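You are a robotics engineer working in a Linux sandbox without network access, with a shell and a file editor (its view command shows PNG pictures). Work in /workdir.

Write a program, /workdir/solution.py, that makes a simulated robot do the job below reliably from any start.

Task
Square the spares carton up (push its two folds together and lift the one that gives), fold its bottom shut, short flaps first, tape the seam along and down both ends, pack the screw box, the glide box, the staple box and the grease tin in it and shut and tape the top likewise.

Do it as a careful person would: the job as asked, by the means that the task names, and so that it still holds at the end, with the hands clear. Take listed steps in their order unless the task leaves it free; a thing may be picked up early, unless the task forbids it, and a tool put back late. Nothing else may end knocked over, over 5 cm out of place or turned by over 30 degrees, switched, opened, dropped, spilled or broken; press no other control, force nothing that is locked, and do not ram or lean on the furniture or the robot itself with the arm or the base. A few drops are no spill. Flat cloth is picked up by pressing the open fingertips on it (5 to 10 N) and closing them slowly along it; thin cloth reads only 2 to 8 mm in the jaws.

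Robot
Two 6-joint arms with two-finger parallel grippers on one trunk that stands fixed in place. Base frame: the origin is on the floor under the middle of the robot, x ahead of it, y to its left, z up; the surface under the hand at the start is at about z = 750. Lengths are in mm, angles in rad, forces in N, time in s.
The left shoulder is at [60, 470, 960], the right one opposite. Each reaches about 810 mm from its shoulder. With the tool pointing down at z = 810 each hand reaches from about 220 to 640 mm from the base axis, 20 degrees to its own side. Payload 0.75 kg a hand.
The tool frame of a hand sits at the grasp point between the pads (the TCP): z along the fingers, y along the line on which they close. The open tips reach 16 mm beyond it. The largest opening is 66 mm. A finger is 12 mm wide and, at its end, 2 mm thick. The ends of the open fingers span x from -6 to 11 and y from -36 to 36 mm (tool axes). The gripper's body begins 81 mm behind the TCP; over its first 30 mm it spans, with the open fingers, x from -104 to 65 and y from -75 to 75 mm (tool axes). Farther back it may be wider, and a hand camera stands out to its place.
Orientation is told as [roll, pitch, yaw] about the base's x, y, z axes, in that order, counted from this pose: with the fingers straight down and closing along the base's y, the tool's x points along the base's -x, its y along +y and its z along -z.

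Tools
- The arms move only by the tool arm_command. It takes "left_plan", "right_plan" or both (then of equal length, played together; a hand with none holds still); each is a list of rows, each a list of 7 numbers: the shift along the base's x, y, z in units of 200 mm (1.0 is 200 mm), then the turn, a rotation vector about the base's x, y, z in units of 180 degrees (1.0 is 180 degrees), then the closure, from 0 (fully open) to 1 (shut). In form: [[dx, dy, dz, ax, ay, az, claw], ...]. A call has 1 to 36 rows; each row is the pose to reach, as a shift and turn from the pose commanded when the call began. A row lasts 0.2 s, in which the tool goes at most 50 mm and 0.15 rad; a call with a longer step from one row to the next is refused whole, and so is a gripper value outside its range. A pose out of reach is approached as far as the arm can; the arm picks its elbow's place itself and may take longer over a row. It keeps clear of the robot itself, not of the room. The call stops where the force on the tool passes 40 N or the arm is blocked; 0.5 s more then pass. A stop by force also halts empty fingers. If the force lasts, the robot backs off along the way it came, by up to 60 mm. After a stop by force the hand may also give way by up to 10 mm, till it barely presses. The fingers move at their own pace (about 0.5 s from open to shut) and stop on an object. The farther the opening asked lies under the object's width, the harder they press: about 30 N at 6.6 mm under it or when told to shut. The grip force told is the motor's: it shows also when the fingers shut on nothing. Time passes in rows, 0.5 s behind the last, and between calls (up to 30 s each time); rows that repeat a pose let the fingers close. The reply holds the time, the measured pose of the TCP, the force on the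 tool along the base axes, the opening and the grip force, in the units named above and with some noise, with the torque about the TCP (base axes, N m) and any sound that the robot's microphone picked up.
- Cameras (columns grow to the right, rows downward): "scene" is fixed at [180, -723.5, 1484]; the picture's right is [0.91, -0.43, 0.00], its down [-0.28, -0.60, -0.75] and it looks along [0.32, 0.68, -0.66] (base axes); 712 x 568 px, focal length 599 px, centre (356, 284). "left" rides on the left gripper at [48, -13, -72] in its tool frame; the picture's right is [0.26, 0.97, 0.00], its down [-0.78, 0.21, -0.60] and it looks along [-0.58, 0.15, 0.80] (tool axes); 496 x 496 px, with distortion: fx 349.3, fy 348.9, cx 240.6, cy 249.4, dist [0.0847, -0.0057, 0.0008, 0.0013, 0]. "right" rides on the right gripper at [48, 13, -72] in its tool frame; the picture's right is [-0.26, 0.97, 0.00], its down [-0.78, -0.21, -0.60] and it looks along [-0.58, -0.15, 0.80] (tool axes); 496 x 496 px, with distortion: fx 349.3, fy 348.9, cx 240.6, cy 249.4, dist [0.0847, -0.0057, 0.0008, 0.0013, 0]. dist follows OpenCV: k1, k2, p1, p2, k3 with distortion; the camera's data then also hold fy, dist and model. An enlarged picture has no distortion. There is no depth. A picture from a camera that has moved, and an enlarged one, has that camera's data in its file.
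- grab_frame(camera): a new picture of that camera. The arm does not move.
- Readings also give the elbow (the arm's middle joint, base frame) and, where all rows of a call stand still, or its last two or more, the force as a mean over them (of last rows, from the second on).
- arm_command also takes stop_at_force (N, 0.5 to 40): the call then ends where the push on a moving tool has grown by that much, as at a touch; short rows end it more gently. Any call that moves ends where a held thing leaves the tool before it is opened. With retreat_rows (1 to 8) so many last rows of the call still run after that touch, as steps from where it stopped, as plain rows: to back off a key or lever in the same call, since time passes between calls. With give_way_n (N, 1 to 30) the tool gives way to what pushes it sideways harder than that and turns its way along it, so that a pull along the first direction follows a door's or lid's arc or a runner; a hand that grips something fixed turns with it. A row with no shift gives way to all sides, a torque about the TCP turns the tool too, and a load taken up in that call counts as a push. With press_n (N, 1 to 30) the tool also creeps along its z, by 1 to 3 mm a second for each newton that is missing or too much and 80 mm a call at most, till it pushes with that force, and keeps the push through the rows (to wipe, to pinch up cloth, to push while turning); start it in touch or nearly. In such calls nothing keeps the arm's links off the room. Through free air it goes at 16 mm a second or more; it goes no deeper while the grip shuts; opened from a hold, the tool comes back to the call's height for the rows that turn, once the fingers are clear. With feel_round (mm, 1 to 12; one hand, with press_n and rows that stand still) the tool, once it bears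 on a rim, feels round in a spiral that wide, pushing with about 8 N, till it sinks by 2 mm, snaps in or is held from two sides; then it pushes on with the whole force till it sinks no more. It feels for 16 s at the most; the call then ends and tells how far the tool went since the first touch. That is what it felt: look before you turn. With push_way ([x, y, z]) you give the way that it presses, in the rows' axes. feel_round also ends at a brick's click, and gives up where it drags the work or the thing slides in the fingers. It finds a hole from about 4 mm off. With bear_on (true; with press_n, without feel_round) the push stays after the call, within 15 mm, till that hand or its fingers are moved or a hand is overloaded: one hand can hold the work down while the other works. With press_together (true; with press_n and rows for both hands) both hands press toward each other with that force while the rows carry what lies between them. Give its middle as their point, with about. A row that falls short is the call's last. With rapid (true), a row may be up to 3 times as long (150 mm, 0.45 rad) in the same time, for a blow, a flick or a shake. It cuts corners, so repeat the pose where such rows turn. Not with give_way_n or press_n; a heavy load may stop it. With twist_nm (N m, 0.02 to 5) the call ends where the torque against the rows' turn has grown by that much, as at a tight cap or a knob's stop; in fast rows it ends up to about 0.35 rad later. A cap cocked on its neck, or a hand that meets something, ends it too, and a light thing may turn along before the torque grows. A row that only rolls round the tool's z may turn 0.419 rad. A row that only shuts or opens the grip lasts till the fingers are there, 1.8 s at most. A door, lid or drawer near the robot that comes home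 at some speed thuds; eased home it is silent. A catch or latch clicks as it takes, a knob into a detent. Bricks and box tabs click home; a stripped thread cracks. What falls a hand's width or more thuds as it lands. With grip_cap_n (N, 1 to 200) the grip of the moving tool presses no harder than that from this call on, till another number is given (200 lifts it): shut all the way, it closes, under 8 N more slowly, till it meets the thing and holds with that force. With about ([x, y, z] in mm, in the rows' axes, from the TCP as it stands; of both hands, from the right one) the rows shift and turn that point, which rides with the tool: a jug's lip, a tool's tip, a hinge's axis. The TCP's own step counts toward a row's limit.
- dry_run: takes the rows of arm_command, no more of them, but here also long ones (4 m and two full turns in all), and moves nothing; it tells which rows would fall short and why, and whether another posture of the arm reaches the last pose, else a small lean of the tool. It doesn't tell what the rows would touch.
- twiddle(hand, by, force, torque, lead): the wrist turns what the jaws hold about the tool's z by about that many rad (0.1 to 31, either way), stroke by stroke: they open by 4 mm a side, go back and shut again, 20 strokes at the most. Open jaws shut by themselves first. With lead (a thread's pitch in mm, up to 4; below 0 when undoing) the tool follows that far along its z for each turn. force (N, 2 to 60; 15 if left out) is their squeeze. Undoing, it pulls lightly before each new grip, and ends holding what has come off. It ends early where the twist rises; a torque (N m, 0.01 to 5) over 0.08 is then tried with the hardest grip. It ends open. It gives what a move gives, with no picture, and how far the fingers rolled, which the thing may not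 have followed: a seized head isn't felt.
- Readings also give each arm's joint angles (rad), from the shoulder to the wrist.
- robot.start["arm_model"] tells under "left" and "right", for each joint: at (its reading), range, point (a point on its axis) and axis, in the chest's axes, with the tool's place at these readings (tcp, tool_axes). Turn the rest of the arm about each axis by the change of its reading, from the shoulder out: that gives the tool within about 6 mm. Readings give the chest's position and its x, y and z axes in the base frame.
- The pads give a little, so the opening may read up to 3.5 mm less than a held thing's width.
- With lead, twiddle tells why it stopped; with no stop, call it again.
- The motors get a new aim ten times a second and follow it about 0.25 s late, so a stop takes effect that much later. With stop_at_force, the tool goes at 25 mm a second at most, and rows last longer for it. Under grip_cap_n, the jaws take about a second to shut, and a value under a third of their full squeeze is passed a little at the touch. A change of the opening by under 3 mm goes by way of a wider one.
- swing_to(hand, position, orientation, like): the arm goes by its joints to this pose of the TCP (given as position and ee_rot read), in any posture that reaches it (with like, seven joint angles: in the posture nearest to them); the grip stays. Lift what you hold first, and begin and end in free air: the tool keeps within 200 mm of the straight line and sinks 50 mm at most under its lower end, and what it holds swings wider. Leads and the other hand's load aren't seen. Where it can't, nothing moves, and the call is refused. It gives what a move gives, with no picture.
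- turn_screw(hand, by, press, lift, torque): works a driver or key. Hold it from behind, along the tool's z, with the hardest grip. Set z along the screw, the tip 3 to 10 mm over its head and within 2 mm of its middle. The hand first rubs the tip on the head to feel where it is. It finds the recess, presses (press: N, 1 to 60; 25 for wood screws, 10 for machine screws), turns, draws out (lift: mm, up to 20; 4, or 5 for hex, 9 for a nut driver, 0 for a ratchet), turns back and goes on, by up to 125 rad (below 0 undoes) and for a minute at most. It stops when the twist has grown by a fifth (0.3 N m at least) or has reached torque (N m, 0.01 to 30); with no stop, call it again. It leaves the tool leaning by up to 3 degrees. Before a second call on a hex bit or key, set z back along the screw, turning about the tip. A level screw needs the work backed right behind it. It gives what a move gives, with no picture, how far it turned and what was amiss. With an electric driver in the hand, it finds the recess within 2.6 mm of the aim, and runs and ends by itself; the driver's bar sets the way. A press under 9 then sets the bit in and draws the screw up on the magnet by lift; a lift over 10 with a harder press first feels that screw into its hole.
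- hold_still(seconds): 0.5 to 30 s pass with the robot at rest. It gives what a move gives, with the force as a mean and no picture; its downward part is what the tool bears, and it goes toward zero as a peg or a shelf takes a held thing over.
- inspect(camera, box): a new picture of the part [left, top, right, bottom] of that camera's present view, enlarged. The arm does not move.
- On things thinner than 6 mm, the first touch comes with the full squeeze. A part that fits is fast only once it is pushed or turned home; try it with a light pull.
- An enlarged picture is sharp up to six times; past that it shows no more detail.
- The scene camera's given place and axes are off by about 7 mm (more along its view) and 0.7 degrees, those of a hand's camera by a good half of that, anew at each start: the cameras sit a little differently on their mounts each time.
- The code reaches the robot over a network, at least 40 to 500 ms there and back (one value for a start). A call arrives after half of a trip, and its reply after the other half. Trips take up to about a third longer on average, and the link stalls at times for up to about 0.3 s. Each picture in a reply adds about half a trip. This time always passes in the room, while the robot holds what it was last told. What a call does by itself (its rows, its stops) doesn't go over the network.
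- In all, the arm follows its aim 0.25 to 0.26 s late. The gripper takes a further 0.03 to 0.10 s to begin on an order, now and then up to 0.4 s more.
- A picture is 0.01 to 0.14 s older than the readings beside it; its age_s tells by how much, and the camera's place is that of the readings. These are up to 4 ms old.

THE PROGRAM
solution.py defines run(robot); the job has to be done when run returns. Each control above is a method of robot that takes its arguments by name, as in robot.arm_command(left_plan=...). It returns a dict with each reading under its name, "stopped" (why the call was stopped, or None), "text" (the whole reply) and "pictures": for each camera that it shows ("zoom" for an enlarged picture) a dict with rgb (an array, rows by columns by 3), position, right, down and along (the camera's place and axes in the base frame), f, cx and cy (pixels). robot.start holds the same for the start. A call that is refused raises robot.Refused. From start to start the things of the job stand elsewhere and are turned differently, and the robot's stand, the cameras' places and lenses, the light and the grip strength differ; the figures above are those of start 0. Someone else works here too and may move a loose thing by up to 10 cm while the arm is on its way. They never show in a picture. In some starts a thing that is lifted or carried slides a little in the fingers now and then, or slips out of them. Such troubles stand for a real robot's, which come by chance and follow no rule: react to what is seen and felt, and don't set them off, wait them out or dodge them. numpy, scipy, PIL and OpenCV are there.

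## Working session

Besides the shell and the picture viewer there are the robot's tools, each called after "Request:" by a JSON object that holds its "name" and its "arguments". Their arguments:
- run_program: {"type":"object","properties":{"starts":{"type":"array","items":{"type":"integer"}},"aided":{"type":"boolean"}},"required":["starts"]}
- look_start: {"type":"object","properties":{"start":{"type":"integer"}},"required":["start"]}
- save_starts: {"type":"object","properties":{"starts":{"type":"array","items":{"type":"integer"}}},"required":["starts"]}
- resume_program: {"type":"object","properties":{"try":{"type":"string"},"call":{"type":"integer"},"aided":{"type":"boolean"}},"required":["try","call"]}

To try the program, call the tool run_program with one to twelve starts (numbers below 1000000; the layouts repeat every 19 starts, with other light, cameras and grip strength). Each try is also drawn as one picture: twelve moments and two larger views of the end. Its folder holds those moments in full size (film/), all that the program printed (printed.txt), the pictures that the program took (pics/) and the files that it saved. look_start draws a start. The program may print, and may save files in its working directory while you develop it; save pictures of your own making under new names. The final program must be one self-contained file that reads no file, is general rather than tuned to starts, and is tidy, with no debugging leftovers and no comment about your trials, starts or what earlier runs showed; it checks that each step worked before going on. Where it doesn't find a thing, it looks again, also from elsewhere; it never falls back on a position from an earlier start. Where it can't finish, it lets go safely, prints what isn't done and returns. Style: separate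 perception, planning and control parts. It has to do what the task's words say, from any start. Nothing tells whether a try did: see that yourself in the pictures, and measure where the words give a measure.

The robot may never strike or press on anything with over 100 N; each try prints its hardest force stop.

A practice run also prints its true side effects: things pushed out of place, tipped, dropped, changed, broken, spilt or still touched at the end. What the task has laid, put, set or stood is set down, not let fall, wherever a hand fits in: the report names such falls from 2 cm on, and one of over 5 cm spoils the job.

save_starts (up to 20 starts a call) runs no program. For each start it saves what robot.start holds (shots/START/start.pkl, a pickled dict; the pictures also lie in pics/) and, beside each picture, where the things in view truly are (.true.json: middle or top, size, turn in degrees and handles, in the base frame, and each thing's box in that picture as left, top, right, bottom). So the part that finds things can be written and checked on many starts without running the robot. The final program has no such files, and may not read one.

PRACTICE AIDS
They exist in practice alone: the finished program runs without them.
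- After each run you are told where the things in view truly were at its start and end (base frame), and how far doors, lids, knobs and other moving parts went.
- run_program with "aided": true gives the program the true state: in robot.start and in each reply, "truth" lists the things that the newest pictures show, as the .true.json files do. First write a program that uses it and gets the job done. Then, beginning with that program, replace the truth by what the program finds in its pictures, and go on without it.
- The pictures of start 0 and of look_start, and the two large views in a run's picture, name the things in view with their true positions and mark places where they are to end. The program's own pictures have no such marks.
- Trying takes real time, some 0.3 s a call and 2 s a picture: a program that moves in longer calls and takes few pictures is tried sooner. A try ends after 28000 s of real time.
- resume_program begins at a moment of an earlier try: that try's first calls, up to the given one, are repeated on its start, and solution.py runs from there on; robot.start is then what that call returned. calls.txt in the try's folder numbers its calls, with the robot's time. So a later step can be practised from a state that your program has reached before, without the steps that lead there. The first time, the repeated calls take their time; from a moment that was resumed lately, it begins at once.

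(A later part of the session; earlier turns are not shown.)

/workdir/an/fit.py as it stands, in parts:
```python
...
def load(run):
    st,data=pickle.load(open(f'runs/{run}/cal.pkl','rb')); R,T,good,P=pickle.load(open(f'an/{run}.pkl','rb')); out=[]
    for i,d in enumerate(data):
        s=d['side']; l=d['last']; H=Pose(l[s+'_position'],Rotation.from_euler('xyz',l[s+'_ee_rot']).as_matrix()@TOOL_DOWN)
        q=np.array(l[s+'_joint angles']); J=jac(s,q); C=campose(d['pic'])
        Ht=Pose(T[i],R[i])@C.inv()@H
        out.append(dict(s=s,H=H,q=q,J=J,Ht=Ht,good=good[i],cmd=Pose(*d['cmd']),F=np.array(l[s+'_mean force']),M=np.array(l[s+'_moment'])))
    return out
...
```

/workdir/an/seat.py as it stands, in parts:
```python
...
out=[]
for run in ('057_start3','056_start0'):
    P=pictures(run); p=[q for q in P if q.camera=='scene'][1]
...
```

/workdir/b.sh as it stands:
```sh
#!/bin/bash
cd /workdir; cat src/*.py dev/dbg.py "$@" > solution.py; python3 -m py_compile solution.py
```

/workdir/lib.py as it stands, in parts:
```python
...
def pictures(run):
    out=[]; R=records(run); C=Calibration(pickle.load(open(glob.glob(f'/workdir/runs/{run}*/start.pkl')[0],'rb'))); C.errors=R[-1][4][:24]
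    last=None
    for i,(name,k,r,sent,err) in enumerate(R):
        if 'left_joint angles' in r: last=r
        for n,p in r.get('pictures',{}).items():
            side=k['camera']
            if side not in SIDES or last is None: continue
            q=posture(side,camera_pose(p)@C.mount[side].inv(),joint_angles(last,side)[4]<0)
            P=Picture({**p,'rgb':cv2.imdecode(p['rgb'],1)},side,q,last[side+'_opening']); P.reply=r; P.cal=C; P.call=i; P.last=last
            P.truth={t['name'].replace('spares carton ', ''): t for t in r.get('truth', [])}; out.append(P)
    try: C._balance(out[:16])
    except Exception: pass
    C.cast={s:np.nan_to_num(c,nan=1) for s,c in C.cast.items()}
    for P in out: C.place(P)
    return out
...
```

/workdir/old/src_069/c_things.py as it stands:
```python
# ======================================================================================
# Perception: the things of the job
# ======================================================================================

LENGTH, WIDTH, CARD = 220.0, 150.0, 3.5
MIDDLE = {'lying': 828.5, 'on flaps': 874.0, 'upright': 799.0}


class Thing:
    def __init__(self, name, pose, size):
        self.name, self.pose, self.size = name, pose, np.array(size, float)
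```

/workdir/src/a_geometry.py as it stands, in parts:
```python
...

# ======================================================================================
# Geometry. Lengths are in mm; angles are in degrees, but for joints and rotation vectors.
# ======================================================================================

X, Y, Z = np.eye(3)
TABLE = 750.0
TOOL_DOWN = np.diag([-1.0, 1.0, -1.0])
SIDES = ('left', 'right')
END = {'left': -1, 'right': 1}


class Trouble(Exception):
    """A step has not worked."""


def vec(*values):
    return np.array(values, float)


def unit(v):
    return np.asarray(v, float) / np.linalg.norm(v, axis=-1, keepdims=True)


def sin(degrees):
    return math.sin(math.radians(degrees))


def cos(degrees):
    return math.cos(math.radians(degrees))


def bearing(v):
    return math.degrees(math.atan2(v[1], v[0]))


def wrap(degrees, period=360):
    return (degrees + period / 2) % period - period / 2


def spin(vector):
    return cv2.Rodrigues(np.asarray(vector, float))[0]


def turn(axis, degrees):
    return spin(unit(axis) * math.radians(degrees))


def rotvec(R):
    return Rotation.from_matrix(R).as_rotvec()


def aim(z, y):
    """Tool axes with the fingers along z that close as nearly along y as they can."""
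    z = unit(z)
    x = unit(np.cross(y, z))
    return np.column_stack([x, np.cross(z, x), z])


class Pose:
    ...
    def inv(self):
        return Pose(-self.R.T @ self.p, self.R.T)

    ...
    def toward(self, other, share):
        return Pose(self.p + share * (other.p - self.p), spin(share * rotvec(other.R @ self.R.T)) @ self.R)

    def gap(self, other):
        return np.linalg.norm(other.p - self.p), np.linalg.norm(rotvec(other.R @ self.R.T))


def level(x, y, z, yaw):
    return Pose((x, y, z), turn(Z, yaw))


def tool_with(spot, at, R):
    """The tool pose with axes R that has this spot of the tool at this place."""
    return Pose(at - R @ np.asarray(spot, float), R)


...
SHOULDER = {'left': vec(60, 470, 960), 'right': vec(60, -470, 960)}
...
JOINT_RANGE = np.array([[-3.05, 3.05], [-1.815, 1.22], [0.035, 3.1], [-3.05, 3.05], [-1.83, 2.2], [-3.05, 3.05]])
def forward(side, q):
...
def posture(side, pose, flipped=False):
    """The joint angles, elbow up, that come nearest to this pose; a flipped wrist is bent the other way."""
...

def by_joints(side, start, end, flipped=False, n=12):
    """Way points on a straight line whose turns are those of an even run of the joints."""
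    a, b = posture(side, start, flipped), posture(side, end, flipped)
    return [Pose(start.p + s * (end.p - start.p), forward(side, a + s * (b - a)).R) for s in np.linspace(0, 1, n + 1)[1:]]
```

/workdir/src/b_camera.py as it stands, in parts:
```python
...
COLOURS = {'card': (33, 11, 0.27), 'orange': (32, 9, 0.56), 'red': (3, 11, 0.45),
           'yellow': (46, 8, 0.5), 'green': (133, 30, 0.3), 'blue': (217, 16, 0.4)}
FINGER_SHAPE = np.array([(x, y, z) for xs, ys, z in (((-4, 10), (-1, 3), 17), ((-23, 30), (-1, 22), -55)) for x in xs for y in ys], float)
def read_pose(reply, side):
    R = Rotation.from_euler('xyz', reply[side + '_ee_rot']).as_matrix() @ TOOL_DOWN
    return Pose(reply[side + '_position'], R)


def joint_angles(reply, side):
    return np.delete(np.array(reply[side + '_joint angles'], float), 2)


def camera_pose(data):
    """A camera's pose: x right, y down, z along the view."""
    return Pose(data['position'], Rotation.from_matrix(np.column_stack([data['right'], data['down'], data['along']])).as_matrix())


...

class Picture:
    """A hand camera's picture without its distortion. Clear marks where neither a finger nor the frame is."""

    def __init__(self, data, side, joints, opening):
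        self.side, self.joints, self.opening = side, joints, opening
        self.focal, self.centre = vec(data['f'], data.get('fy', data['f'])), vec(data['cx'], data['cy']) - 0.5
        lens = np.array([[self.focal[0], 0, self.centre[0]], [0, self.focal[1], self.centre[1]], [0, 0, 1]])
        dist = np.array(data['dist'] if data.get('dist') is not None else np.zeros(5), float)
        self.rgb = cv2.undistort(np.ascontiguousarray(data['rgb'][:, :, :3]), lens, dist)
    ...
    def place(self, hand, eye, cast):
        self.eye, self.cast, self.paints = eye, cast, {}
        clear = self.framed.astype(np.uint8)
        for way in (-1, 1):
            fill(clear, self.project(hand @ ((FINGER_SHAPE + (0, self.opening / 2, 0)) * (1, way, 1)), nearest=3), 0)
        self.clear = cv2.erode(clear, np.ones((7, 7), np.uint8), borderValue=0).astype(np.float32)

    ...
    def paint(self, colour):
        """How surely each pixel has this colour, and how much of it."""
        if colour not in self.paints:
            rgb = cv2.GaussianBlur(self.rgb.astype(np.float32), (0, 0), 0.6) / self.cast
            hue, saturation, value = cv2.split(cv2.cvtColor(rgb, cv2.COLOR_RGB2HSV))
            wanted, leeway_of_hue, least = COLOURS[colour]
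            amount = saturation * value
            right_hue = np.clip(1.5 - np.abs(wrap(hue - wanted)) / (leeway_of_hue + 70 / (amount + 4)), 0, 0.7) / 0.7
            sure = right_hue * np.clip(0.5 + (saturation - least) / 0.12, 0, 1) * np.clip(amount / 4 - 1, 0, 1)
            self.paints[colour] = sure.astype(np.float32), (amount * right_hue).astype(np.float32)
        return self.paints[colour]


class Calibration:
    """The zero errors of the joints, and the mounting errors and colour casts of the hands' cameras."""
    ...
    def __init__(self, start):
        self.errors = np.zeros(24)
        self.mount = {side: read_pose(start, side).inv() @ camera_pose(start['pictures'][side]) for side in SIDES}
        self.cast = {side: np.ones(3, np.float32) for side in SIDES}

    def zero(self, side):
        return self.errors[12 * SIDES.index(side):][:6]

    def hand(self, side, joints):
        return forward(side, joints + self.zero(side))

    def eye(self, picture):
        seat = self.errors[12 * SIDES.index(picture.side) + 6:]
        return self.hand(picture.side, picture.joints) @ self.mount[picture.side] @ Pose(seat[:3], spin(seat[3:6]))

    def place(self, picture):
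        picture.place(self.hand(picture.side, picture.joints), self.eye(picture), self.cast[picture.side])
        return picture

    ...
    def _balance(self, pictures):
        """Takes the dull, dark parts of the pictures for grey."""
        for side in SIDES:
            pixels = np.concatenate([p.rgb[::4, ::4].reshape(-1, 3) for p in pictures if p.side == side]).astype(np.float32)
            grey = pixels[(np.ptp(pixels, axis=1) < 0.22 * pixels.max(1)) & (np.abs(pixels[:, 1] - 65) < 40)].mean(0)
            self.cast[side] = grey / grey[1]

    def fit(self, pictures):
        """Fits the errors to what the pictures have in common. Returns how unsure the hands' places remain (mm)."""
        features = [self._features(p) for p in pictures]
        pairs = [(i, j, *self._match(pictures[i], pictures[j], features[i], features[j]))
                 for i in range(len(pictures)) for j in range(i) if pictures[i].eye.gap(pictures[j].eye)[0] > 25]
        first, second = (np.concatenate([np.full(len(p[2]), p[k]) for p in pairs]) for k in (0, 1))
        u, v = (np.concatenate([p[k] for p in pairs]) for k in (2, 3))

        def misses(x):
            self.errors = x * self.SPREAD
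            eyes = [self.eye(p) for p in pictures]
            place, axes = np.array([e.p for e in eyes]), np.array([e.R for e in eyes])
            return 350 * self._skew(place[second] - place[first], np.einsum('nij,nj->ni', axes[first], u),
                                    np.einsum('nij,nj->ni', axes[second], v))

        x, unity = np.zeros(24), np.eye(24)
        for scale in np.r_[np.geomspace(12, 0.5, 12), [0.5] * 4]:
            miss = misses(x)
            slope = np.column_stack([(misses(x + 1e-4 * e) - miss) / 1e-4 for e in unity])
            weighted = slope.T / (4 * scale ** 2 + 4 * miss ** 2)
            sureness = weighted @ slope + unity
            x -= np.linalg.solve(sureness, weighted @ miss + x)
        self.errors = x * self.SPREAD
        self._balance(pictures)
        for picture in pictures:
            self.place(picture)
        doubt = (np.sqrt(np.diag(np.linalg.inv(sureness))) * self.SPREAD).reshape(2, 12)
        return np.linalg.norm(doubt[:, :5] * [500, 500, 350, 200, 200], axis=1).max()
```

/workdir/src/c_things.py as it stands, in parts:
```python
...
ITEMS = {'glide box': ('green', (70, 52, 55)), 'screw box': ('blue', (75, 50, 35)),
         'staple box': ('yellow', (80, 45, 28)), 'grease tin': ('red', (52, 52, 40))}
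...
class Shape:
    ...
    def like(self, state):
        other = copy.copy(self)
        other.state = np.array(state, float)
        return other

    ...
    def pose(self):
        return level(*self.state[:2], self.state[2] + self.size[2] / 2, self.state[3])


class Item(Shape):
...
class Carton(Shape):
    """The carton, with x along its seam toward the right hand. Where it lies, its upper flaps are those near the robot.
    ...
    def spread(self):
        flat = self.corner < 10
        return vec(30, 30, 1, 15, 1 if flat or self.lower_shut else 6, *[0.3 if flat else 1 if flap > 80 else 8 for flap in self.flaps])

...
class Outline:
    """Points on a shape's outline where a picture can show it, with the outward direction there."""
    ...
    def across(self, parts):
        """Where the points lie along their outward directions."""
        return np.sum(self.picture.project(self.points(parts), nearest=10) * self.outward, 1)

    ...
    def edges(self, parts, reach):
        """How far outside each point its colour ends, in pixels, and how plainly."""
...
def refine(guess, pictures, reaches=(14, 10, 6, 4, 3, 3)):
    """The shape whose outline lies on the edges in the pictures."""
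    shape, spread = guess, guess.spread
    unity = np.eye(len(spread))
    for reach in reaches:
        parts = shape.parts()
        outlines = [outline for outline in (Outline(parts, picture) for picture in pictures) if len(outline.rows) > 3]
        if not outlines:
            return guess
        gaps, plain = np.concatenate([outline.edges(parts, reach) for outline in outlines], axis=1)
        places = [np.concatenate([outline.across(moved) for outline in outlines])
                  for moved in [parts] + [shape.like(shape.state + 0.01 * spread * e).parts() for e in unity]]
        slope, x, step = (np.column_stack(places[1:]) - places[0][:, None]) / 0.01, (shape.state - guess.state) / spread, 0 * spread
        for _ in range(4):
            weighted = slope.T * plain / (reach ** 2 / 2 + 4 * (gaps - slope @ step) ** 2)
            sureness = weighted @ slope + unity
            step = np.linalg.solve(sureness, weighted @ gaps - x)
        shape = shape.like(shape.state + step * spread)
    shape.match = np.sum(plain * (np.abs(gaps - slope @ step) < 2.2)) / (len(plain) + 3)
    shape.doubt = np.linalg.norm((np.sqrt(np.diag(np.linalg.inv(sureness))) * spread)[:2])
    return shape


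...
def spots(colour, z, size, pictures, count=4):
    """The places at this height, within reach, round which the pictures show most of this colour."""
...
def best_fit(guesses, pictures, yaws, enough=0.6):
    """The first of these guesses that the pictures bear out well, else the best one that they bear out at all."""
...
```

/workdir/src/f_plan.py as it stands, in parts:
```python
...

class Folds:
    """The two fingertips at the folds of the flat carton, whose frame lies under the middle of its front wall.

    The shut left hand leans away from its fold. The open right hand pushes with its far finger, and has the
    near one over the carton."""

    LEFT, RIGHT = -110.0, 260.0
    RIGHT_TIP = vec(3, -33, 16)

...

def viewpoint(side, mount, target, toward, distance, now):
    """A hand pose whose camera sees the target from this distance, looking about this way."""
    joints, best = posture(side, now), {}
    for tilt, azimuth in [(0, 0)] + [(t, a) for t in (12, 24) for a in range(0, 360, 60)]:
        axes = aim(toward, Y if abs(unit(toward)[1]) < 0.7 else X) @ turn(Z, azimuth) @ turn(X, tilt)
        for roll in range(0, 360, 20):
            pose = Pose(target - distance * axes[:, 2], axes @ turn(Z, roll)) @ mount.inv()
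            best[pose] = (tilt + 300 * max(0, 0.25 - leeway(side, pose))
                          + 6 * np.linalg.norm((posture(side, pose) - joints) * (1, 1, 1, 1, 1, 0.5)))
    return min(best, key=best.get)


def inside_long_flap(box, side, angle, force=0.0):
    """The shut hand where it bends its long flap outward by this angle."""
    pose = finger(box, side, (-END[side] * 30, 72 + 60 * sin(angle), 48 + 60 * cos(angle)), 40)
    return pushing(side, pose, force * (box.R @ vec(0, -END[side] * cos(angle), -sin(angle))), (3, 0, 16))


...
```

View /workdir/view/a.png

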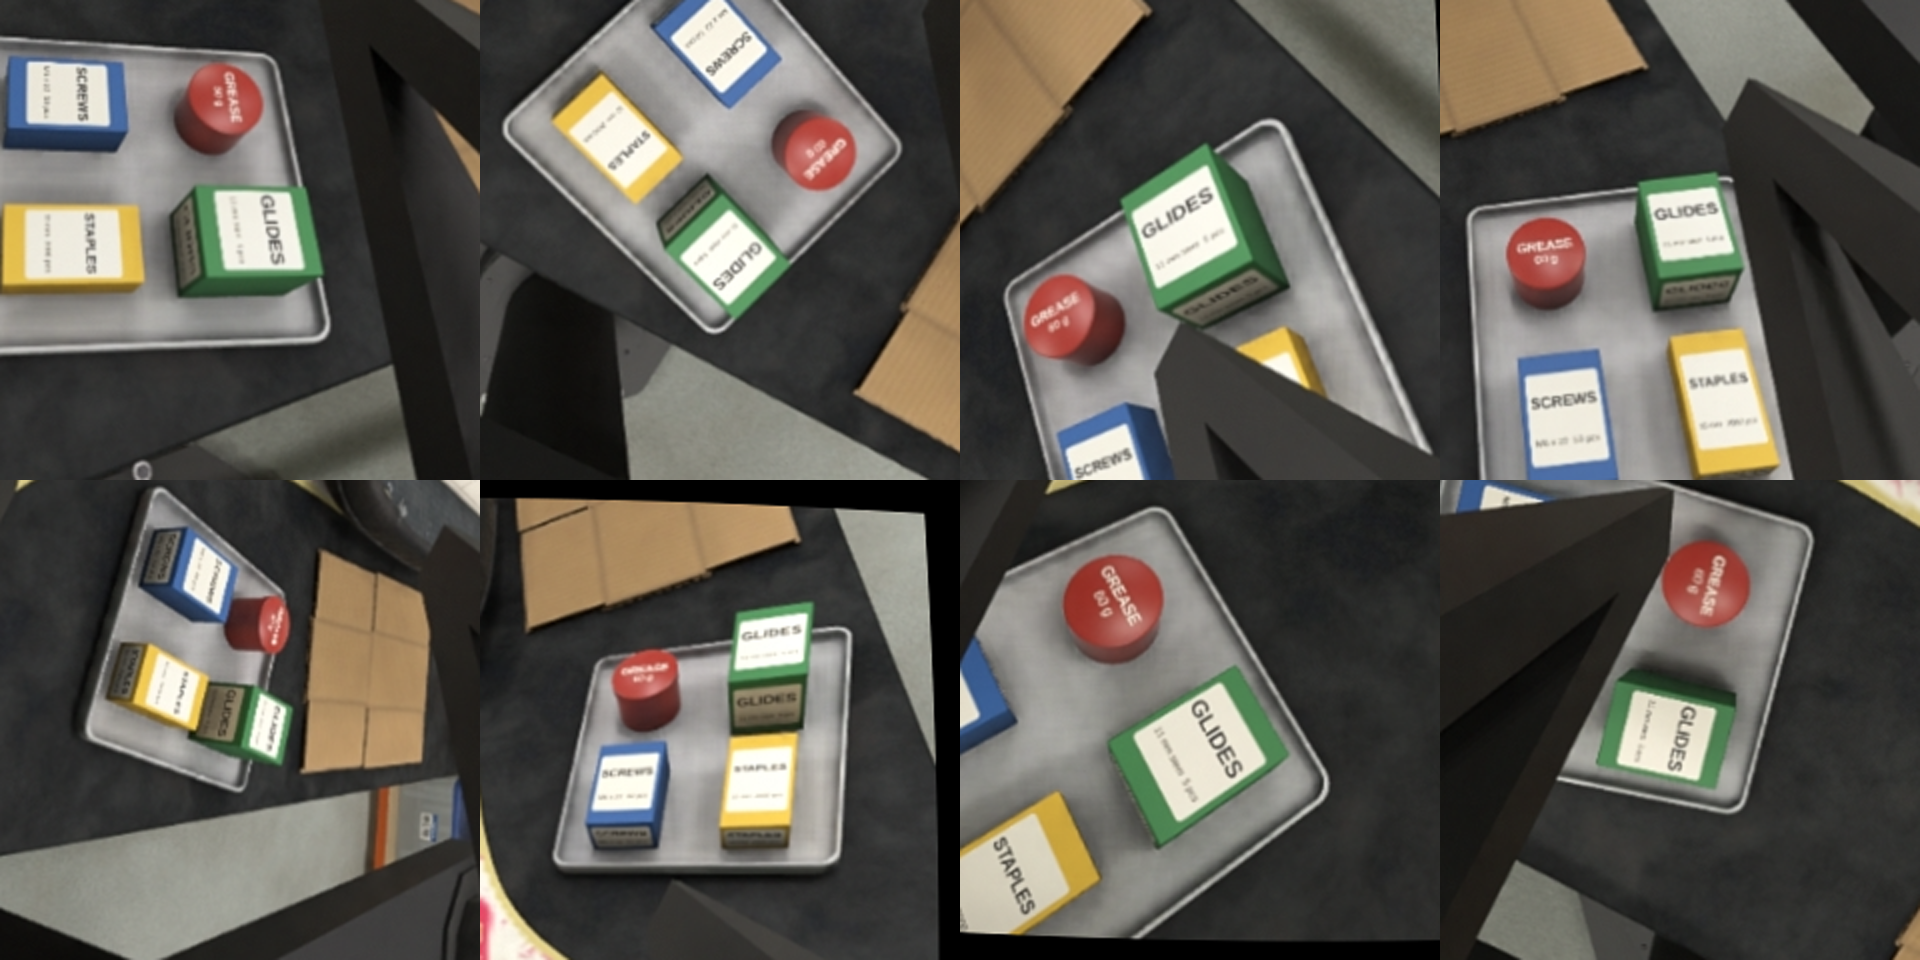

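```bash
cd /workdir && python3 - <<'E'
import re
s=open('src/b_camera.py').read()
s=s.replace("""           'yellow': (46, 8, 0.5), 'green': (133, 30, 0.3), 'blue': (217, 16, 0.4)}""","""           'yellow': (46, 8, 0.38), 'green': (133, 30, 0.24), 'blue': (217, 16, 0.32)}""")
s=s.replace('''        """How surely each pixel has this colour, and how much of it."""''','''        """How surely each pixel has this colour, or lies on a label within it, and how much of the colour it has."""''')
s=s.replace('''            self.paints[colour] = sure.astype(np.float32), (amount * right_hue).astype(np.float32)
''','''            if colour != 'card':
                patches = cv2.morphologyEx((sure > 0.2).astype(np.uint8), cv2.MORPH_CLOSE, np.ones((5, 5), np.uint8))
                cv2.drawContours(patches, cv2.findContours(patches, cv2.RETR_EXTERNAL, cv2.CHAIN_APPROX_SIMPLE)[0], -1, 1, cv2.FILLED)
                sure = np.maximum(sure, cv2.erode(patches, np.ones((3, 3), np.uint8)))
            self.paints[colour] = sure.astype(np.float32), (amount * right_hue).astype(np.float32)
''')
s=s.replace('''        self.errors = np.zeros(24)
        self.mount''','''        self.errors, self.sureness = np.zeros(24), np.eye(24)
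        self.mount''')
s=s.replace('''        """Fits the errors to what the pictures have in common. Returns how unsure the hands' places remain (mm)."""''','''        """Fits the errors to what the pictures have in common."""''')
s=s[:s.index("        x, unity = np.zeros(24), np.eye(24)")]+'''        x, unity = np.zeros(24), np.eye(24)
        for scale in np.r_[np.geomspace(12, 0.5, 12), [0.5] * 4]:
            miss = misses(x)
            slope = np.column_stack([(misses(x + 1e-4 * e) - miss) / 1e-4 for e in unity])
            step, self.sureness = robust_step(slope, -miss, 1, 2 * scale, unity, x, 1)
            x += step
        self.errors = x * self.SPREAD
        self._balance(pictures)
        for picture in pictures:
            self.place(picture)

    def anchor(self, shape, pictures):
        """Corrects the errors till this shape, of known size and height, fits all pictures alike."""
        parts, errors = shape.parts(), self.errors
        outlines = [Outline(parts, picture) for picture in pictures]
        gaps, plain = np.concatenate([outline.edges(parts, 5) for outline in outlines], axis=1)

        def places(x):
            self.errors = errors + x[:24] * self.SPREAD
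            moved = shape.like(shape.state + x[24:] * shape.spread).parts()
            for picture in pictures:
                picture.eye = self.eye(picture)
            return np.concatenate([outline.across(moved) for outline in outlines])

        prior = np.eye(24 + len(shape.spread))
        here = places(0 * prior[0])
        slope = np.column_stack([(places(1e-3 * e) - here) / 1e-3 for e in prior])
        prior[:24, :24] = self.sureness
        places(robust_step(slope, gaps, plain, 2.0, prior, 0 * prior[0])[0])
        for picture in pictures:
            self.place(picture)

    @property
    def doubt(self):
        """How unsure the hands' places remain, in mm."""
        doubts = (np.sqrt(np.diag(np.linalg.inv(self.sureness))) * self.SPREAD).reshape(2, 12)
        return np.linalg.norm(doubts[:, :5] * [500, 500, 350, 200, 200], axis=1).max()


'''
s=s.replace('''class Picture:''','''def robust_step(slope, gaps, trust, scale, prior, offset, rounds=5):
    """The step that closes most of the gaps, for a state that lies off its prior guess; and how sure the result is."""
    step = 0 * offset
    for _ in range(rounds):
        weighted = slope.T * trust / (scale ** 2 + 4 * (gaps - slope @ step) ** 2)
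        sureness = weighted @ slope + prior
        step = np.linalg.solve(sureness, weighted @ gaps - prior @ offset)
    return step, sureness


class Picture:''')
open('src/b_camera.py','w').write(s)
s=open('src/c_things.py').read()
old=s[s.index("        slope, x, step = (np.column_stack(places[1:])"):s.index("        shape = shape.like(shape.state + step * spread)")]
s=s.replace(old,'''        slope = (np.column_stack(places[1:]) - places[0][:, None]) / 0.01
        step, sureness = robust_step(slope, gaps, plain, 0.7 * reach, unity, (shape.state - guess.state) / spread)
''')
s=s.replace("return vec(30, 30, 1, 15, 1 if flat","return vec(30, 30, 0.2 if flat else 1, 15, 1 if flat")
open('src/c_things.py','w').write(s)
E
cat > /tmp/p2.py <<'E'
from lib import *
for run in ('057_start6','057_start3','056_start0','052_start17','051_start7'):
    try: P=pictures(run)[:16]
    except Exception as e: print(run,e); continue
    if len(P)<16: print(run,len(P)); continue
    C=P[0].cal; C.errors=np.zeros(24)
    for p in P: C.place(p)
    t0=time.time(); C.fit(P); T={}
    for p in P: T.update(p.truth)
    def report():
        flat=best_fit([Carton(x,y,-90,True,False,2) for x,y,_ in spots('card',757,200,P)],P,range(-24,25,8))
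        print(run,'flat',flat.state[:5],round(flat.match,2),(flat.pose@vec(-75,0,0))[:2]-T['spares carton']['centre'][:2],T['spares carton']['yaw'], 'doubt %.1f'%C.doubt)
        for n,(col,size) in ITEMS.items():
            it=best_fit([Item(n,x,y,753.5) for x,y,_ in spots(col,753+size[2],70,P)],P,[0] if 'tin' in n else range(0,180,15))
            print('   ',n,it and (it.pose.p-T[n]['centre'],round(wrap(it.state[3]-T[n]['yaw'],90),1),round(it.match,2)))
        return flat
    f=report(); C.anchor(f,P); report(); print(time.time()-t0)
E
./py /tmp/p2.py
```

```text
057_start6 flat [ 434.16 -272.28  750.72  -89.46    3.2 ] 0.91 [4.45 2.71] -90.0 doubt 0.7
    glide box (array([-0.62,  2.05,  2.02]), np.float64(0.7), np.float64(0.79))
    screw box (array([0.15, 3.74, 2.8 ]), np.float64(0.4), np.float64(0.79))
    staple box (array([-1.42,  2.41,  1.91]), np.float64(0.6), np.float64(0.73))
    grease tin (array([0.19, 3.81, 1.68]), np.float64(13.7), np.float64(0.78))
057_start6 flat [ 434.37 -272.92  750.6   -89.49    2.94] 0.94 [4.71 2.08] -90.0 doubt 0.7
    glide box (array([-0.22,  2.15,  0.93]), np.float64(0.7), np.float64(0.79))
    screw box (array([0.63, 4.12, 1.77]), np.float64(0.4), np.float64(0.8))
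    staple box (array([-1.07,  2.77,  1.02]), np.float64(0.6), np.float64(0.73))
    grease tin (array([0.66, 4.21, 0.81]), np.float64(5.2), np.float64(0.78))
18.3627450466156
057_start3 flat [ 351.62 -166.37  750.21  -87.61    1.14] 0.97 [-1.51  2.57] -89.0 doubt 0.8
    glide box (array([-5.87,  3.51,  0.03]), np.float64(0.6), np.float64(0.68))
    screw box None
    staple box (array([-7.01,  4.17, -0.3 ]), np.float64(0.4), np.float64(0.68))
    grease tin (array([-6.41,  5.01, -0.93]), np.float64(-14.1), np.float64(0.86))
057_start3 flat [ 351.78 -166.63  750.05  -87.67    1.17] 0.97 [-1.27  2.31] -89.0 doubt 0.8
    glide box (array([-5.75,  3.57, -0.32]), np.float64(0.7), np.float64(0.68))
    screw box None
    staple box (array([-6.93,  4.38, -0.34]), np.float64(0.4), np.float64(0.68))
    grease tin (array([-6.26,  5.28, -1.16]), np.float64(-16.1), np.float64(0.86))
15.02400016784668
056_start0 flat [ 428.84 -222.44  750.24 -100.9     1.39] 0.96 [1.03 1.21] -101.0 doubt 0.8
    glide box None
    screw box (array([0.51, 0.83, 0.07]), np.float64(0.1), np.float64(0.75))
    staple box (array([ 0.02,  1.73, -1.11]), np.float64(0.3), np.float64(0.75))
    grease tin (array([-0.09,  1.01, -1.05]), np.float64(23.5), np.float64(0.73))
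056_start0 flat [ 429.09 -222.75  750.08 -100.94    1.52] 0.97 [1.33 0.89] -101.0 doubt 0.8
    glide box None
    screw box (array([ 0.81,  1.18, -0.2 ]), np.float64(0.2), np.float64(0.75))
    staple box (array([ 0.4 ,  2.23, -1.33]), np.float64(0.3), np.float64(0.75))
    grease tin (array([ 0.12,  1.41, -1.22]), np.float64(24.4), np.float64(0.72))
16.071797609329224
052_start17 flat [ 381.28 -175.97  749.94  -89.86    0.62] 0.95 [ 2.1  -0.97] -90.0 doubt 0.7
    glide box (array([ 2.26, -0.91, -1.06]), np.float64(0.4), np.float64(0.77))
    screw box (array([ 2.2 , -1.44,  0.26]), np.float64(0.2), np.float64(0.73))
    staple box (array([ 1.91, -1.15, -0.28]), np.float64(0.4), np.float64(0.72))
    grease tin (array([ 1.96, -1.31, -2.95]), np.float64(-3.5), np.float64(0.67))
052_start17 flat [ 381.44 -175.95  749.87  -89.91    0.67] 0.96 [ 2.33 -0.95] -90.0 doubt 0.7
    glide box (array([ 2.38, -0.73, -1.12]), np.float64(0.4), np.float64(0.77))
    screw box (array([ 2.24, -1.17,  0.28]), np.float64(0.2), np.float64(0.73))
    staple box (array([ 2.02, -1.01, -0.37]), np.float64(0.4), np.float64(0.72))
    grease tin (array([ 2.06, -0.99, -2.92]), np.float64(-2.5), np.float64(0.67))
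15.968390703201294
051_start7 flat [ 375.47 -293.    750.16  -97.37    2.13] 0.94 [-3.9  -1.62] -97.0 doubt 0.8
    glide box (array([-3.05,  1.67, -0.69]), np.float64(-0.7), np.float64(0.81))
    screw box (array([-3.03,  0.45, -0.69]), np.float64(-0.5), np.float64(0.74))
    staple box (array([-2.89,  1.1 , -1.09]), np.float64(-0.6), np.float64(0.79))
    grease tin (array([-2.98,  1.1 , -1.36]), np.float64(-4.7), np.float64(0.76))
051_start7 flat [ 375.53 -293.28  750.01  -97.39    1.95] 0.98 [-3.82 -1.9 ] -97.0 doubt 0.8
    glide box (array([-2.9 ,  2.  , -0.93]), np.float64(-0.7), np.float64(0.8))
    screw box (array([-2.91,  0.57, -1.1 ]), np.float64(-0.5), np.float64(0.74))
    staple box (array([-2.7 ,  1.36, -1.55]), np.float64(-0.5), np.float64(0.79))
    grease tin (array([-2.84,  1.39, -1.52]), np.float64(-8.7), np.float64(0.78))
16.97995924949646
```

```bash
cd /workdir && ls an; cat > /tmp/p3.py <<'E'
from lib import *
for run in ('057_start3','057_start6'):
    P=pictures(run)[:16]; C=P[0].cal; print('online',np.degrees(C.errors[:6]),C.errors[6:9],np.degrees(C.errors[9:12])); C.errors=np.zeros(24)
    for p in P: C.place(p)
    C.fit(P); T={}
    for k in (0,12): print(np.degrees(C.errors[k:k+6]),C.errors[k+6:k+9],np.degrees(C.errors[k+9:k+12]))
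    sd=np.sqrt(np.diag(np.linalg.inv(C.sureness)))*C.SPREAD
    for k in (0,12): print('sd',np.degrees(sd[k:k+6]),sd[k+6:k+9],np.degrees(sd[k+9:k+12]))
    for p in P: T.update(p.truth)
    Item.spread=vec(30,30,.01,15)
    print(pickle.load(open(glob.glob(f'runs/{run}*/start.pkl')[0],'rb'))['chest axes'], T['grease tin'])
    for i,p in enumerate(P):
        s=''
        for n in ('grease tin','staple box'):
            t=T[n]; it=refine(Item(n,*t['centre'][:2],753.5,t['yaw']+90*(t['size'][1]>t['size'][0])),[p])
            if it.match>.5: s+=' %s %s'%(n[:5],it.pose.p[:2]-t['centre'][:2])
        t=T['spares carton']; f=refine(Carton(*(level(*t['centre'],t['yaw'])@vec(75,0,0))[:2],t['yaw'],True,False,2),[p])
        if f.match>.6: s+=' flat %s %.1f d%.1f'%((f.pose@vec(-75,0,0))[:2]-t['centre'][:2],f.state[3]-t['yaw'],f.doubt)
        print(i,p.side,s)
E
./py /tmp/p3.py
```

```text
049_start16.pkl
049_start5.pkl
ba.py
cal2.py
design.py
fit.py
fric.py
fric2.py
lay.py
roll.py
seat.py
stiff.py
online [-1.79  0.    0.08  2.7   2.35  0.35] [-1.46 -1.02 -2.86] [-0.04 -0.13 -0.07]
[-1.75 -0.06  0.1   2.7   2.34  0.33] [-1.36 -1.02 -3.02] [-0.03 -0.13 -0.08]
[ 0.65  0.2  -0.14  0.14 -1.03  4.22] [ 5.62 -2.43  2.31] [-0.29  0.02 -0.04]
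sd [0.04 0.07 0.05 0.01 0.02 0.4 ] [0.47 0.37 0.33] [0.04 0.24 0.32]
sd [0.05 0.07 0.04 0.01 0.02 0.4 ] [0.45 0.28 0.34] [0.04 0.24 0.32]
[[1.0, -0.0002, 0.0], [0.0002, 1.0, 0.0], [0.0, 0.0, 1.0]] {'name': 'grease tin', 'centre': [445.0, 270.0, 774.0], 'size': [52.0, 52.0, 40.0], 'yaw': -161.0, 'tilt': 0, 'foot_top_z': [754.0, 794.0]}
0 left  flat [-1.71  1.01] 1.5 d1.1
1 right  greas [-5.19  6.86] flat [-3.5   3.35] 0.2 d2.2
2 left  greas [-7.13  4.79] stapl [-7.1   4.13] flat [-3.74  2.69] 0.4 d2.4
3 right  flat [-0.81  4.09] 0.9 d0.9
4 left  greas [-6.42  4.92] flat [0.38 1.76] 1.4 d1.2
5 right  flat [-0.88  4.06] 1.2 d0.7
6 left  greas [-6.75  4.77] flat [-4.18  2.34] 0.2 d3.8
7 right  flat [-2.23  3.01] 1.4 d0.9
8 left  flat [-1.46  1.79] 1.3 d0.9
9 right  greas [-6.76  8.48] flat [-2.08  3.27] 1.3 d0.9
10 left  greas [-5.79  5.08] flat [-0.73  1.97] 1.4 d0.9
11 right  greas [-5.22  6.08] flat [-1.52  3.79] 1.5 d0.7
12 left  greas [-5.75  3.14] stapl [-7.13  4.05] flat [-1.29  0.3 ] 1.3 d1.8
13 right  greas [-7.17  5.56] flat [-0.66  2.79] 1.2 d1.7
14 left  stapl [-2.02  5.67] flat [-1.61  0.71] 1.5 d1.4
15 right  flat [-1.85  2.92] 1.4 d1.1
online [-0.97 -0.64  0.19  0.93  1.32  0.25] [ -1.48   3.16 -13.34] [0.06 0.1  0.1 ]
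[-0.99 -0.65  0.2   0.94  1.32  0.26] [ -1.39   3.14 -13.28] [0.06 0.09 0.09]
[ 1.51 -0.17 -0.4  -2.76 -1.07 -2.39] [-3.56  0.46 -0.68] [ 0.2  -0.1  -0.03]
sd [0.04 0.07 0.04 0.01 0.02 0.4 ] [0.5  0.34 0.33] [0.04 0.24 0.32]
sd [0.03 0.06 0.04 0.01 0.02 0.4 ] [0.42 0.28 0.34] [0.04 0.24 0.32]
[[1.0, -0.0002, 0.0], [0.0002, 1.0, 0.0], [0.0, 0.0, 1.0]] {'name': 'grease tin', 'centre': [450.0, 55.0, 774.0], 'size': [52.0, 52.0, 40.0], 'yaw': 166.0, 'tilt': 0, 'foot_top_z': [754.0, 794.0]}
0 left  greas [0.74 1.51] flat [ 6.11 -4.91] 0.3 d1.4
1 right  greas [0.73 7.53] stapl [-2.32  6.83] flat [5.92 4.19] 1.0 d0.8
2 left  greas [1.92 1.7 ] stapl [-0.03  1.2 ] flat [7.51 0.85] 0.3 d29.7
3 right  flat [5.31 3.38] 0.8 d0.7
4 left  greas [0.27 2.86] stapl [-2.16  1.13] flat [ 5.03 -0.07] 1.5 d3.0
5 right  flat [4.16 2.18] 0.6 d0.6
6 left  greas [0.46 2.64] stapl [-1.09  2.61]
7 right  flat [4.79 3.15] 0.2 d0.7
8 left  greas [1.88 1.46] stapl [0.13 1.99] flat [ 5.74 -2.91] 0.7 d1.3
9 right  greas [1.83 6.84] flat [6.58 3.59] 1.3 d1.0
10 left  greas [-0.08  2.99] stapl [-3.34  1.85] flat [ 3.25 -1.85] 0.6 d1.1
11 right  greas [-0.03  5.82] stapl [-2.43  4.89] flat [3.36 3.54] 0.5 d1.0
12 left  greas [ 0.84 -2.75] stapl [-0.86 -0.53] flat [ 4.85 -6.75] 0.2 d2.5
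13 right  greas [ 0.57 15.5 ] flat [4.47 6.11] 0.6 d0.7
14 left  greas [ 0.49 -1.16] flat [ 4.38 -4.7 ] 0.5 d2.0
15 right  greas [ 0.05 11.39] flat [4.58 4.35] 0.8 d0.8
```

```bash
cd /workdir && python3 - <<'E'
s=open('src/a_geometry.py').read()
s=s[:s.index("def by_joints(")]
s=s.replace('''class Trouble(Exception):
    """A step has not worked."""
''','''class Trouble(Exception):
    """A step has not worked."""


class Slip(Trouble):
    """A held thing has left the fingers."""
''')
s=s.rstrip()+'\n\n\n'
open('src/a_geometry.py','w').write(s)

p=open('src/f_plan.py').read()
head=p[:p.index('class Folds:')]
p=p[p.index('class Folds:'):]
old=p[p.index('def viewpoint('):p.index('def inside_long_flap')]
p=p.replace(old,'')
open('src/f_plan.py','w').write('''# ======================================================================================
# Planning: hand poses for each step
# ======================================================================================

'''+p)
open('src/e_ways.py','w').write('''# ======================================================================================
# Planning: ways through free air, and places to look from
# ======================================================================================

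HAND_POINTS = np.array([(x, y, z) for x in (-33, 0, 38) for y in np.linspace(-75, 75, 9) for z in (-78, -103)]
                       + [(65, y, z) for y in (-25, 0, 25) for z in (-72, -95)]
                       + [(-108, y, z) for y in (-25, 25) for z in (-100, -143)]
                       + [(x, y, z) for x in (-35, 35) for y in (-35, 35) for z in (-140, -200, -240)], float)
FINGER_POINTS = np.array([(x, y, z) for x in (-6, 11) for y, z in ((-36, 16), (36, 16), (-42, -10), (42, -10))], float)
STAND_TOP = 832.0
STAND = SimpleNamespace(pose=level(-135, 0, STAND_TOP - 50, 0), size=vec(600, 1400, 100))
PARKED = (0.55, -0.35, 1.7)
SURVEY = [(0.8, -0.05, 2.1, -1.35, 0.55, -0.55), (1.0, -0.5, 2.35, -1.35, 0.55, -1.65), (0.75, 0.15, 1.2, -0.5, 1.45, -2.05),
          (0.65, 0.4, 0.85, -0.05, 1.9, 0.35), (0.25, -0.2, 2.1, 1.1, 1.1, 0.25), (0.2, 0.45, 1.15, 1.2, 1.65, 1.15),
          (-0.65, -0.25, 2.2, 1.15, 1.2, 2.25), (-0.45, 0.2, 1.45, 1.1, 1.75, 0.7)]


def clearance(pose, things, points=HAND_POINTS):
    """How far the hand's body keeps from these things."""
    gaps = [np.abs(thing.pose.inv() @ (pose @ points)) - thing.size / 2 for thing in things]
    return min([(np.linalg.norm(np.maximum(d, 0), axis=1) + np.minimum(d.max(1), 0)).min() for d in gaps], default=99)


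def lifted(pose, height):
    """The pose, raised till all of the hand is above this height."""
    return pose + max(0, height - (pose @ np.r_[HAND_POINTS, FINGER_POINTS])[:, 2].min()) * Z


def by_joints(side, start, end, flipped, height):
    """The way on which the joints run evenly, as far as the hand stays above this height."""
    a, b, way = posture(side, start, flipped), posture(side, end, flipped), []
    for q in np.linspace(a, b, 2 + int(np.max(np.abs(b - a) * (2, 2, 2, 1, 1, 1)) / 0.2))[1:-1]:
        for _ in range(3):
            q[:3] = posture(side, lifted(forward(side, q), height))[:3]
        way.append(forward(side, q))
    return way + [end]


def viewpoint(side, mount, target, distance, dip, around=0):
    """The upright hand whose camera sees the target over the fingertips, from its shoulder's side or so far round it."""
    heading = turn(Z, around) @ unit((target - SHOULDER[side]) * (1, 1, 0))
    sight = heading * cos(dip) - Z * sin(dip)
    R = aim(sight, np.cross(Z, heading)) @ aim(mount.R @ vec(0, -0.2, 1), Y).T
    return Pose(target - distance * sight - R @ mount.p, R)


''')

open('src/g_arms.py','w').write('''# ======================================================================================
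# Control: the arms
# ======================================================================================

class Arms:
    """Moves the hands in true coordinates: undoes the zero errors and the joints' lag, and makes the rows."""

    LAG = 6.3e-5  # rad by which a rising joint trails its command, for each mm of lever on it

    def __init__(self, robot):
        self.robot, self.last = robot, robot.start
        self.calibration = Calibration(robot.start)
        self.sent, self.aim, self.rising, self.lead, self.flipped = {}, {}, {}, {}, {}
        self.claw, self.heard = dict.fromkeys(SIDES, 0.0), ''
        for side in SIDES:
            self._rest(side)

    def _rest(self, side):
        self.sent[side], self.aim[side] = read_pose(self.last, side), joint_angles(self.last, side)
        self.rising[side], self.lead[side], self.flipped[side] = np.zeros(2), np.zeros(6), self.aim[side][4] < 0

    def _take_reply(self, reply):
        self.last = reply
        self.heard += ' '.join(line for line in reply['text'].split('\\n') if line.startswith('heard'))
        why = reply['stopped'] or next((key for key in reply if 'out of reach' in key), None)
        if why:
            for side in SIDES:
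                self._rest(side)
            raise (Slip if 'left the tool' in str(why) else Trouble)(why)

    def pose(self, side):
        return self.calibration.hand(side, joint_angles(self.last, side))

    def command(self, side):
        return self.calibration.hand(side, self.aim[side])

    def opening(self, side):
        return self.last[side + '_opening']

    def look(self, side):
        data = self.robot.grab_frame(camera=side)['pictures'][side]
        joints = posture(side, camera_pose(data) @ self.calibration.mount[side].inv(), self.flipped[side])
        return self.calibration.place(Picture(data, side, joints, self.opening(side)))

    def swing(self, side, joints):
        """Goes to these readings of the joints, and so gives the command a known value."""
        goal = forward(side, joints)
        angles = Rotation.from_matrix(goal.R @ TOOL_DOWN).as_euler('xyz')
        self._take_reply(self.robot.swing_to(hand=side, position=goal.p.tolist(), orientation=angles.tolist(),
                                             like=np.insert(joints, 2, 0).tolist()))
        self._rest(side)
        self.sent[side], self.aim[side] = goal, np.array(joints, float)

    def _lead_rising_joints(self, side, pose):
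        """The command that takes the hand on to this pose."""
        q = self.calibration.readings(side, pose, self.flipped[side])
        self.rising[side] = np.clip(self.rising[side] - (q - self.aim[side])[1:3] / 0.004, 0, 1)
        self.aim[side] = q
        lever = (pose.p - 110 * pose.R[:, 2] - SHOULDER[side])[:2] @ vec(math.cos(q[0]), END[side] * math.sin(q[0]))
        levers = vec(lever, lever - 59.5 * math.cos(q[1]) - 300 * math.sin(q[1]))
        return forward(side, np.clip(q - np.r_[0, self.LAG * levers * self.rising[side], 0, 0, 0], *JOINT_RANGE.T))

    @staticmethod
    def _divide(ways, step, twist):
        """Cuts ways of equal length, each with its start, into even steps."""
        steps = {side: [] for side in ways}
        for i in range(len(next(iter(ways.values()))) - 1):
            gaps = [way[i].gap(way[i + 1]) for way in ways.values()]
            n = max(1, math.ceil(max(max(d / step, a / twist) for d, a in gaps)))
            for side, way in ways.items():
                steps[side] += [way[i].toward(way[i + 1], (k + 1) / n) for k in range(n)]
        return steps

    def _row(self, side, pose):
        base = self.sent[side]
        return [*((pose.p - base.p) / 200).tolist(), *(rotvec(pose.R @ base.R.T) / math.pi).tolist(), float(self.claw[side])]

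    @staticmethod
    def _ways(left, right):
        return {side: [way] if isinstance(way, Pose) else list(way) for side, way in zip(SIDES, (left, right)) if way is not None}

    def move(self, left=None, right=None, step=36.0, twist=0.125, claw=None, hold=0, **options):
        """Both hands pass their way points together, and then stand still for so many rows."""
        ways = self._ways(left, right)
        self.lead.update({side: np.zeros(6) for side in ways})
        self.claw.update(claw or {})
        for side in claw or {}:
            ways.setdefault(side, [self.command(side)])
        count = max(len(way) for way in ways.values())
        rows = self._divide({s: [self.command(s)] + way + way[-1:] * (count - len(way)) for s, way in ways.items()}, step, twist)
        rows = self._divide({s: [self.sent[s]] + [self._lead_rising_joints(s, pose) for pose in r] for s, r in rows.items()}, 49, 0.148)
        rows = {s: r + r[-1:] * hold for s, r in rows.items()}
        while next(iter(rows.values())):
            n = min(next((k for k, pose in enumerate(r[:36]) if self.sent[s].gap(pose)[1] > 2.9), 36) for s, r in rows.items())
            self._take_reply(self.robot.arm_command(**{s + '_plan': [self._row(s, pose) for pose in r[:n]] for s, r in rows.items()}, **options))
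            self.sent.update({s: r[:n][-1] for s, r in rows.items()})
            rows = {s: r[n:] for s, r in rows.items()}

    def together(self, pairs, **options):
        self.move(*zip(*pairs), **options)

    def go(self, side, way, **options):
        self.move(**{side: way}, **options)

    def grip(self, side, closure, **options):
        self.move(claw={side: closure}, **options)

    def travel(self, height, left=None, right=None, flipped=False, **options):
        """Goes straight up to this height, across, and straight down to the goals. Wrists flip with the arms drawn back."""
        goals = {side: goal for side, goal in zip(SIDES, (left, right)) if goal}
        flipping = [side for side in goals if self.flipped[side] != flipped]
        if flipping:
            pitch = 0.4 if flipped else -0.4
            self.travel(height, **{side: forward(side, (*PARKED, 0, pitch, 0)) for side in flipping}, flipped=not flipped)
            for side in flipping:
                self.swing(side, (*PARKED, 0, -pitch, 0))
        ways = {}
        for side, goal in goals.items():
            start = lifted(self.command(side), height)
            ways[side] = [start] + by_joints(side, start, lifted(goal, height), flipped, height) + [goal]
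        self.move(**ways, **options)

    def track(self, left=None, right=None, gain=0.9, again=0, tol=2.0, free=0 * Z, **options):
        """Passes the way points one by one, each led by what the readings have lagged so far, but for the free direction."""
        ways = self._ways(left, right)
        count, leads = len(next(iter(ways.values()))), {side: self.lead[side] for side in ways}
        for i in range(count + again):
            aims, worst = {side: way[min(i, count - 1)] for side, way in ways.items()}, 0
            self.move(**{side: Pose(q.p + leads[side][:3], spin(leads[side][3:]) @ q.R) for side, q in aims.items()}, **options)
            for side, goal in aims.items():
                now = self.pose(side)
                miss = goal.p - now.p - free * ((goal.p - now.p) @ free)
                lead = leads[side] + gain * np.r_[miss, 0.7 * rotvec(goal.R @ now.R.T)]
                self.lead[side] = leads[side] = np.clip(lead, *np.outer((-1, 1), [30] * 3 + [0.1] * 3))
                worst = max(worst, np.linalg.norm(miss))
            if i >= count - 1 and worst < tol:
                break


''')
b=open('src/b_camera.py').read()
b=b.replace('''    def eye(self, picture):''','''    def readings(self, side, pose, flipped):
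        return posture(side, pose, flipped) - self.zero(side)

    def eye(self, picture):''')
open('src/b_camera.py','w').write(b)
E
rm src/e_arms.py; mv src/g_job.py old/g_job_069.py
cat > dev/dbg.py <<'E'
import pickle
LOG = open('log.txt', 'w')
def log(*a):
    print(*a, file=LOG, flush=True)
def r1(v):
    return np.round(np.asarray(v, float), 1).tolist()
def r0(v):
    return ','.join('%d' % round(x) for x in v)
def force(A, s): return np.array(A.last.get(s + '_mean force', A.last[s + '_ft_force']))
def note(A, tag, sides=SIDES):
    s = '%s t=%.0f' % (tag, A.last['t'])
    for h in sides:
        m, c = A.pose(h), A.command(h)
        s += ' | %s p=%s e=%s a=%.1f F=%s o=%.1f' % (h[0], r0(m.p), r0(m.p - c.p), np.degrees(m.gap(c)[1]), r0(force(A, h)), A.opening(h))
    log(s)
TRUTH = {}
class Ear:
    A = None; calls = 0
    def __init__(self, robot):
        self.r = robot; self.start = dict(robot.start); self.Refused = robot.Refused; Ear.E = self
        Ear.take(robot.start)
        if 'left_position' not in self.start: self.start.update(robot.hold_still(seconds=.5))
        if any(s not in self.start.get('pictures', {}) for s in SIDES):
            self.start['pictures'] = {s: robot.grab_frame(camera=s)['pictures'][s] for s in SIDES}
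        pickle.dump(self.start, open('start.pkl', 'wb'))
    @staticmethod
    def take(r): TRUTH.update({t['name'].replace('spares carton ', ''): t for t in r.get('truth', [])})
    def __getattr__(self, name):
        f = getattr(self.r, name)
        def call(**k):
            out = Ear.last = f(**k); Ear.take(out); Ear.calls += 1
            rec = {a: b for a, b in out.items() if a != 'text'}
            if 'pictures' in rec: rec['pictures'] = {n: {**p, 'rgb': cv2.imencode('.png', p['rgb'])[1]} for n, p in rec['pictures'].items()}
            with open('rec.pkl', 'ab') as fh:
                pickle.dump((name, k, rec, {s: (c.p, c.R) for s, c in Ear.A.sent.items()}, Ear.A.calibration.errors), fh)
            for l in out['text'].split('\n'):
                if l.startswith('heard'): log('      ~', '%.1f' % out['t'], l)
            if out.get('stopped'): log('      ! stopped', '%.1f' % out['t'], str(out['stopped'])[:120])
            for key in out:
                if 'out of reach' in key: log('      ! ', key, str(out[key])[:100])
            return out
        return call
def scene(tag=''):
    scene.n = getattr(scene, 'n', 0) + 1
    cv2.imwrite('v%02d_%s.jpg' % (scene.n, tag), Ear.E.grab_frame(camera='scene')['pictures']['scene']['rgb'][:, :, ::-1], [1, 92])
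E
cat > dev/x1.py <<'E'
def run(robot):
    A = Ear.A = Arms(Ear(robot)); P = []
    for side in SIDES: A.swing(side, SURVEY[0])
    for q in SURVEY:
        A.travel(870, *(forward(side, q) for side in SIDES), hold=1)
        P += [A.look(side) for side in SIDES]
    A.calibration.fit(P); log('CAL', A.calibration.doubt, A.last['t'])
    c = TRUTH['spares carton']; F = level(*c['centre'][:2], 750, c['yaw'])
    M = A.calibration.mount
    for dip, around in ((60, 0), (75, 25)):
        A.travel(870, viewpoint('left', M['left'], vec(*TRUTH['grease tin']['centre']), 330, dip, around), viewpoint('right', M['right'], F @ vec(430, 40, 30), 380, dip, around), hold=1)
        for s in SIDES: A.look(s)
    def down(s, x, y, lean=0):
        h = unit((vec(x, y, 0) - SHOULDER[s]) * (1, 1, 0)); return lambda z: tool_with((3, 0, 16), vec(x, y, z), aim(h * sin(lean) - Z * cos(lean), np.cross(Z, h)))
    def feel(spots, z0):
        A.travel(870, *(f(z0 + 14) for f in spots), claw=dict.fromkeys(SIDES, 1), hold=1)
        for z in (8, 5, 2, -1, -4, -7):
            A.move(*(f(z0 + z) for f in spots), step=4, hold=1)
            log('feel', z0 + z, *(r1(A.pose(s) @ vec(3, 0, 16)) for s in SIDES))
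    feel([down('left', *(F @ vec(-60, 0, 0))[:2], 25), down('right', *(F @ vec(200, 0, 0))[:2])], 757)
    feel([down('left', 125, 110), down('right', 125, -110)], 832)
    A.move(*(A.command(s) + 100 * Z for s in SIDES)); log(A.last['t'])
E
./b.sh dev/x1.py && echo built
```

```text
built
```

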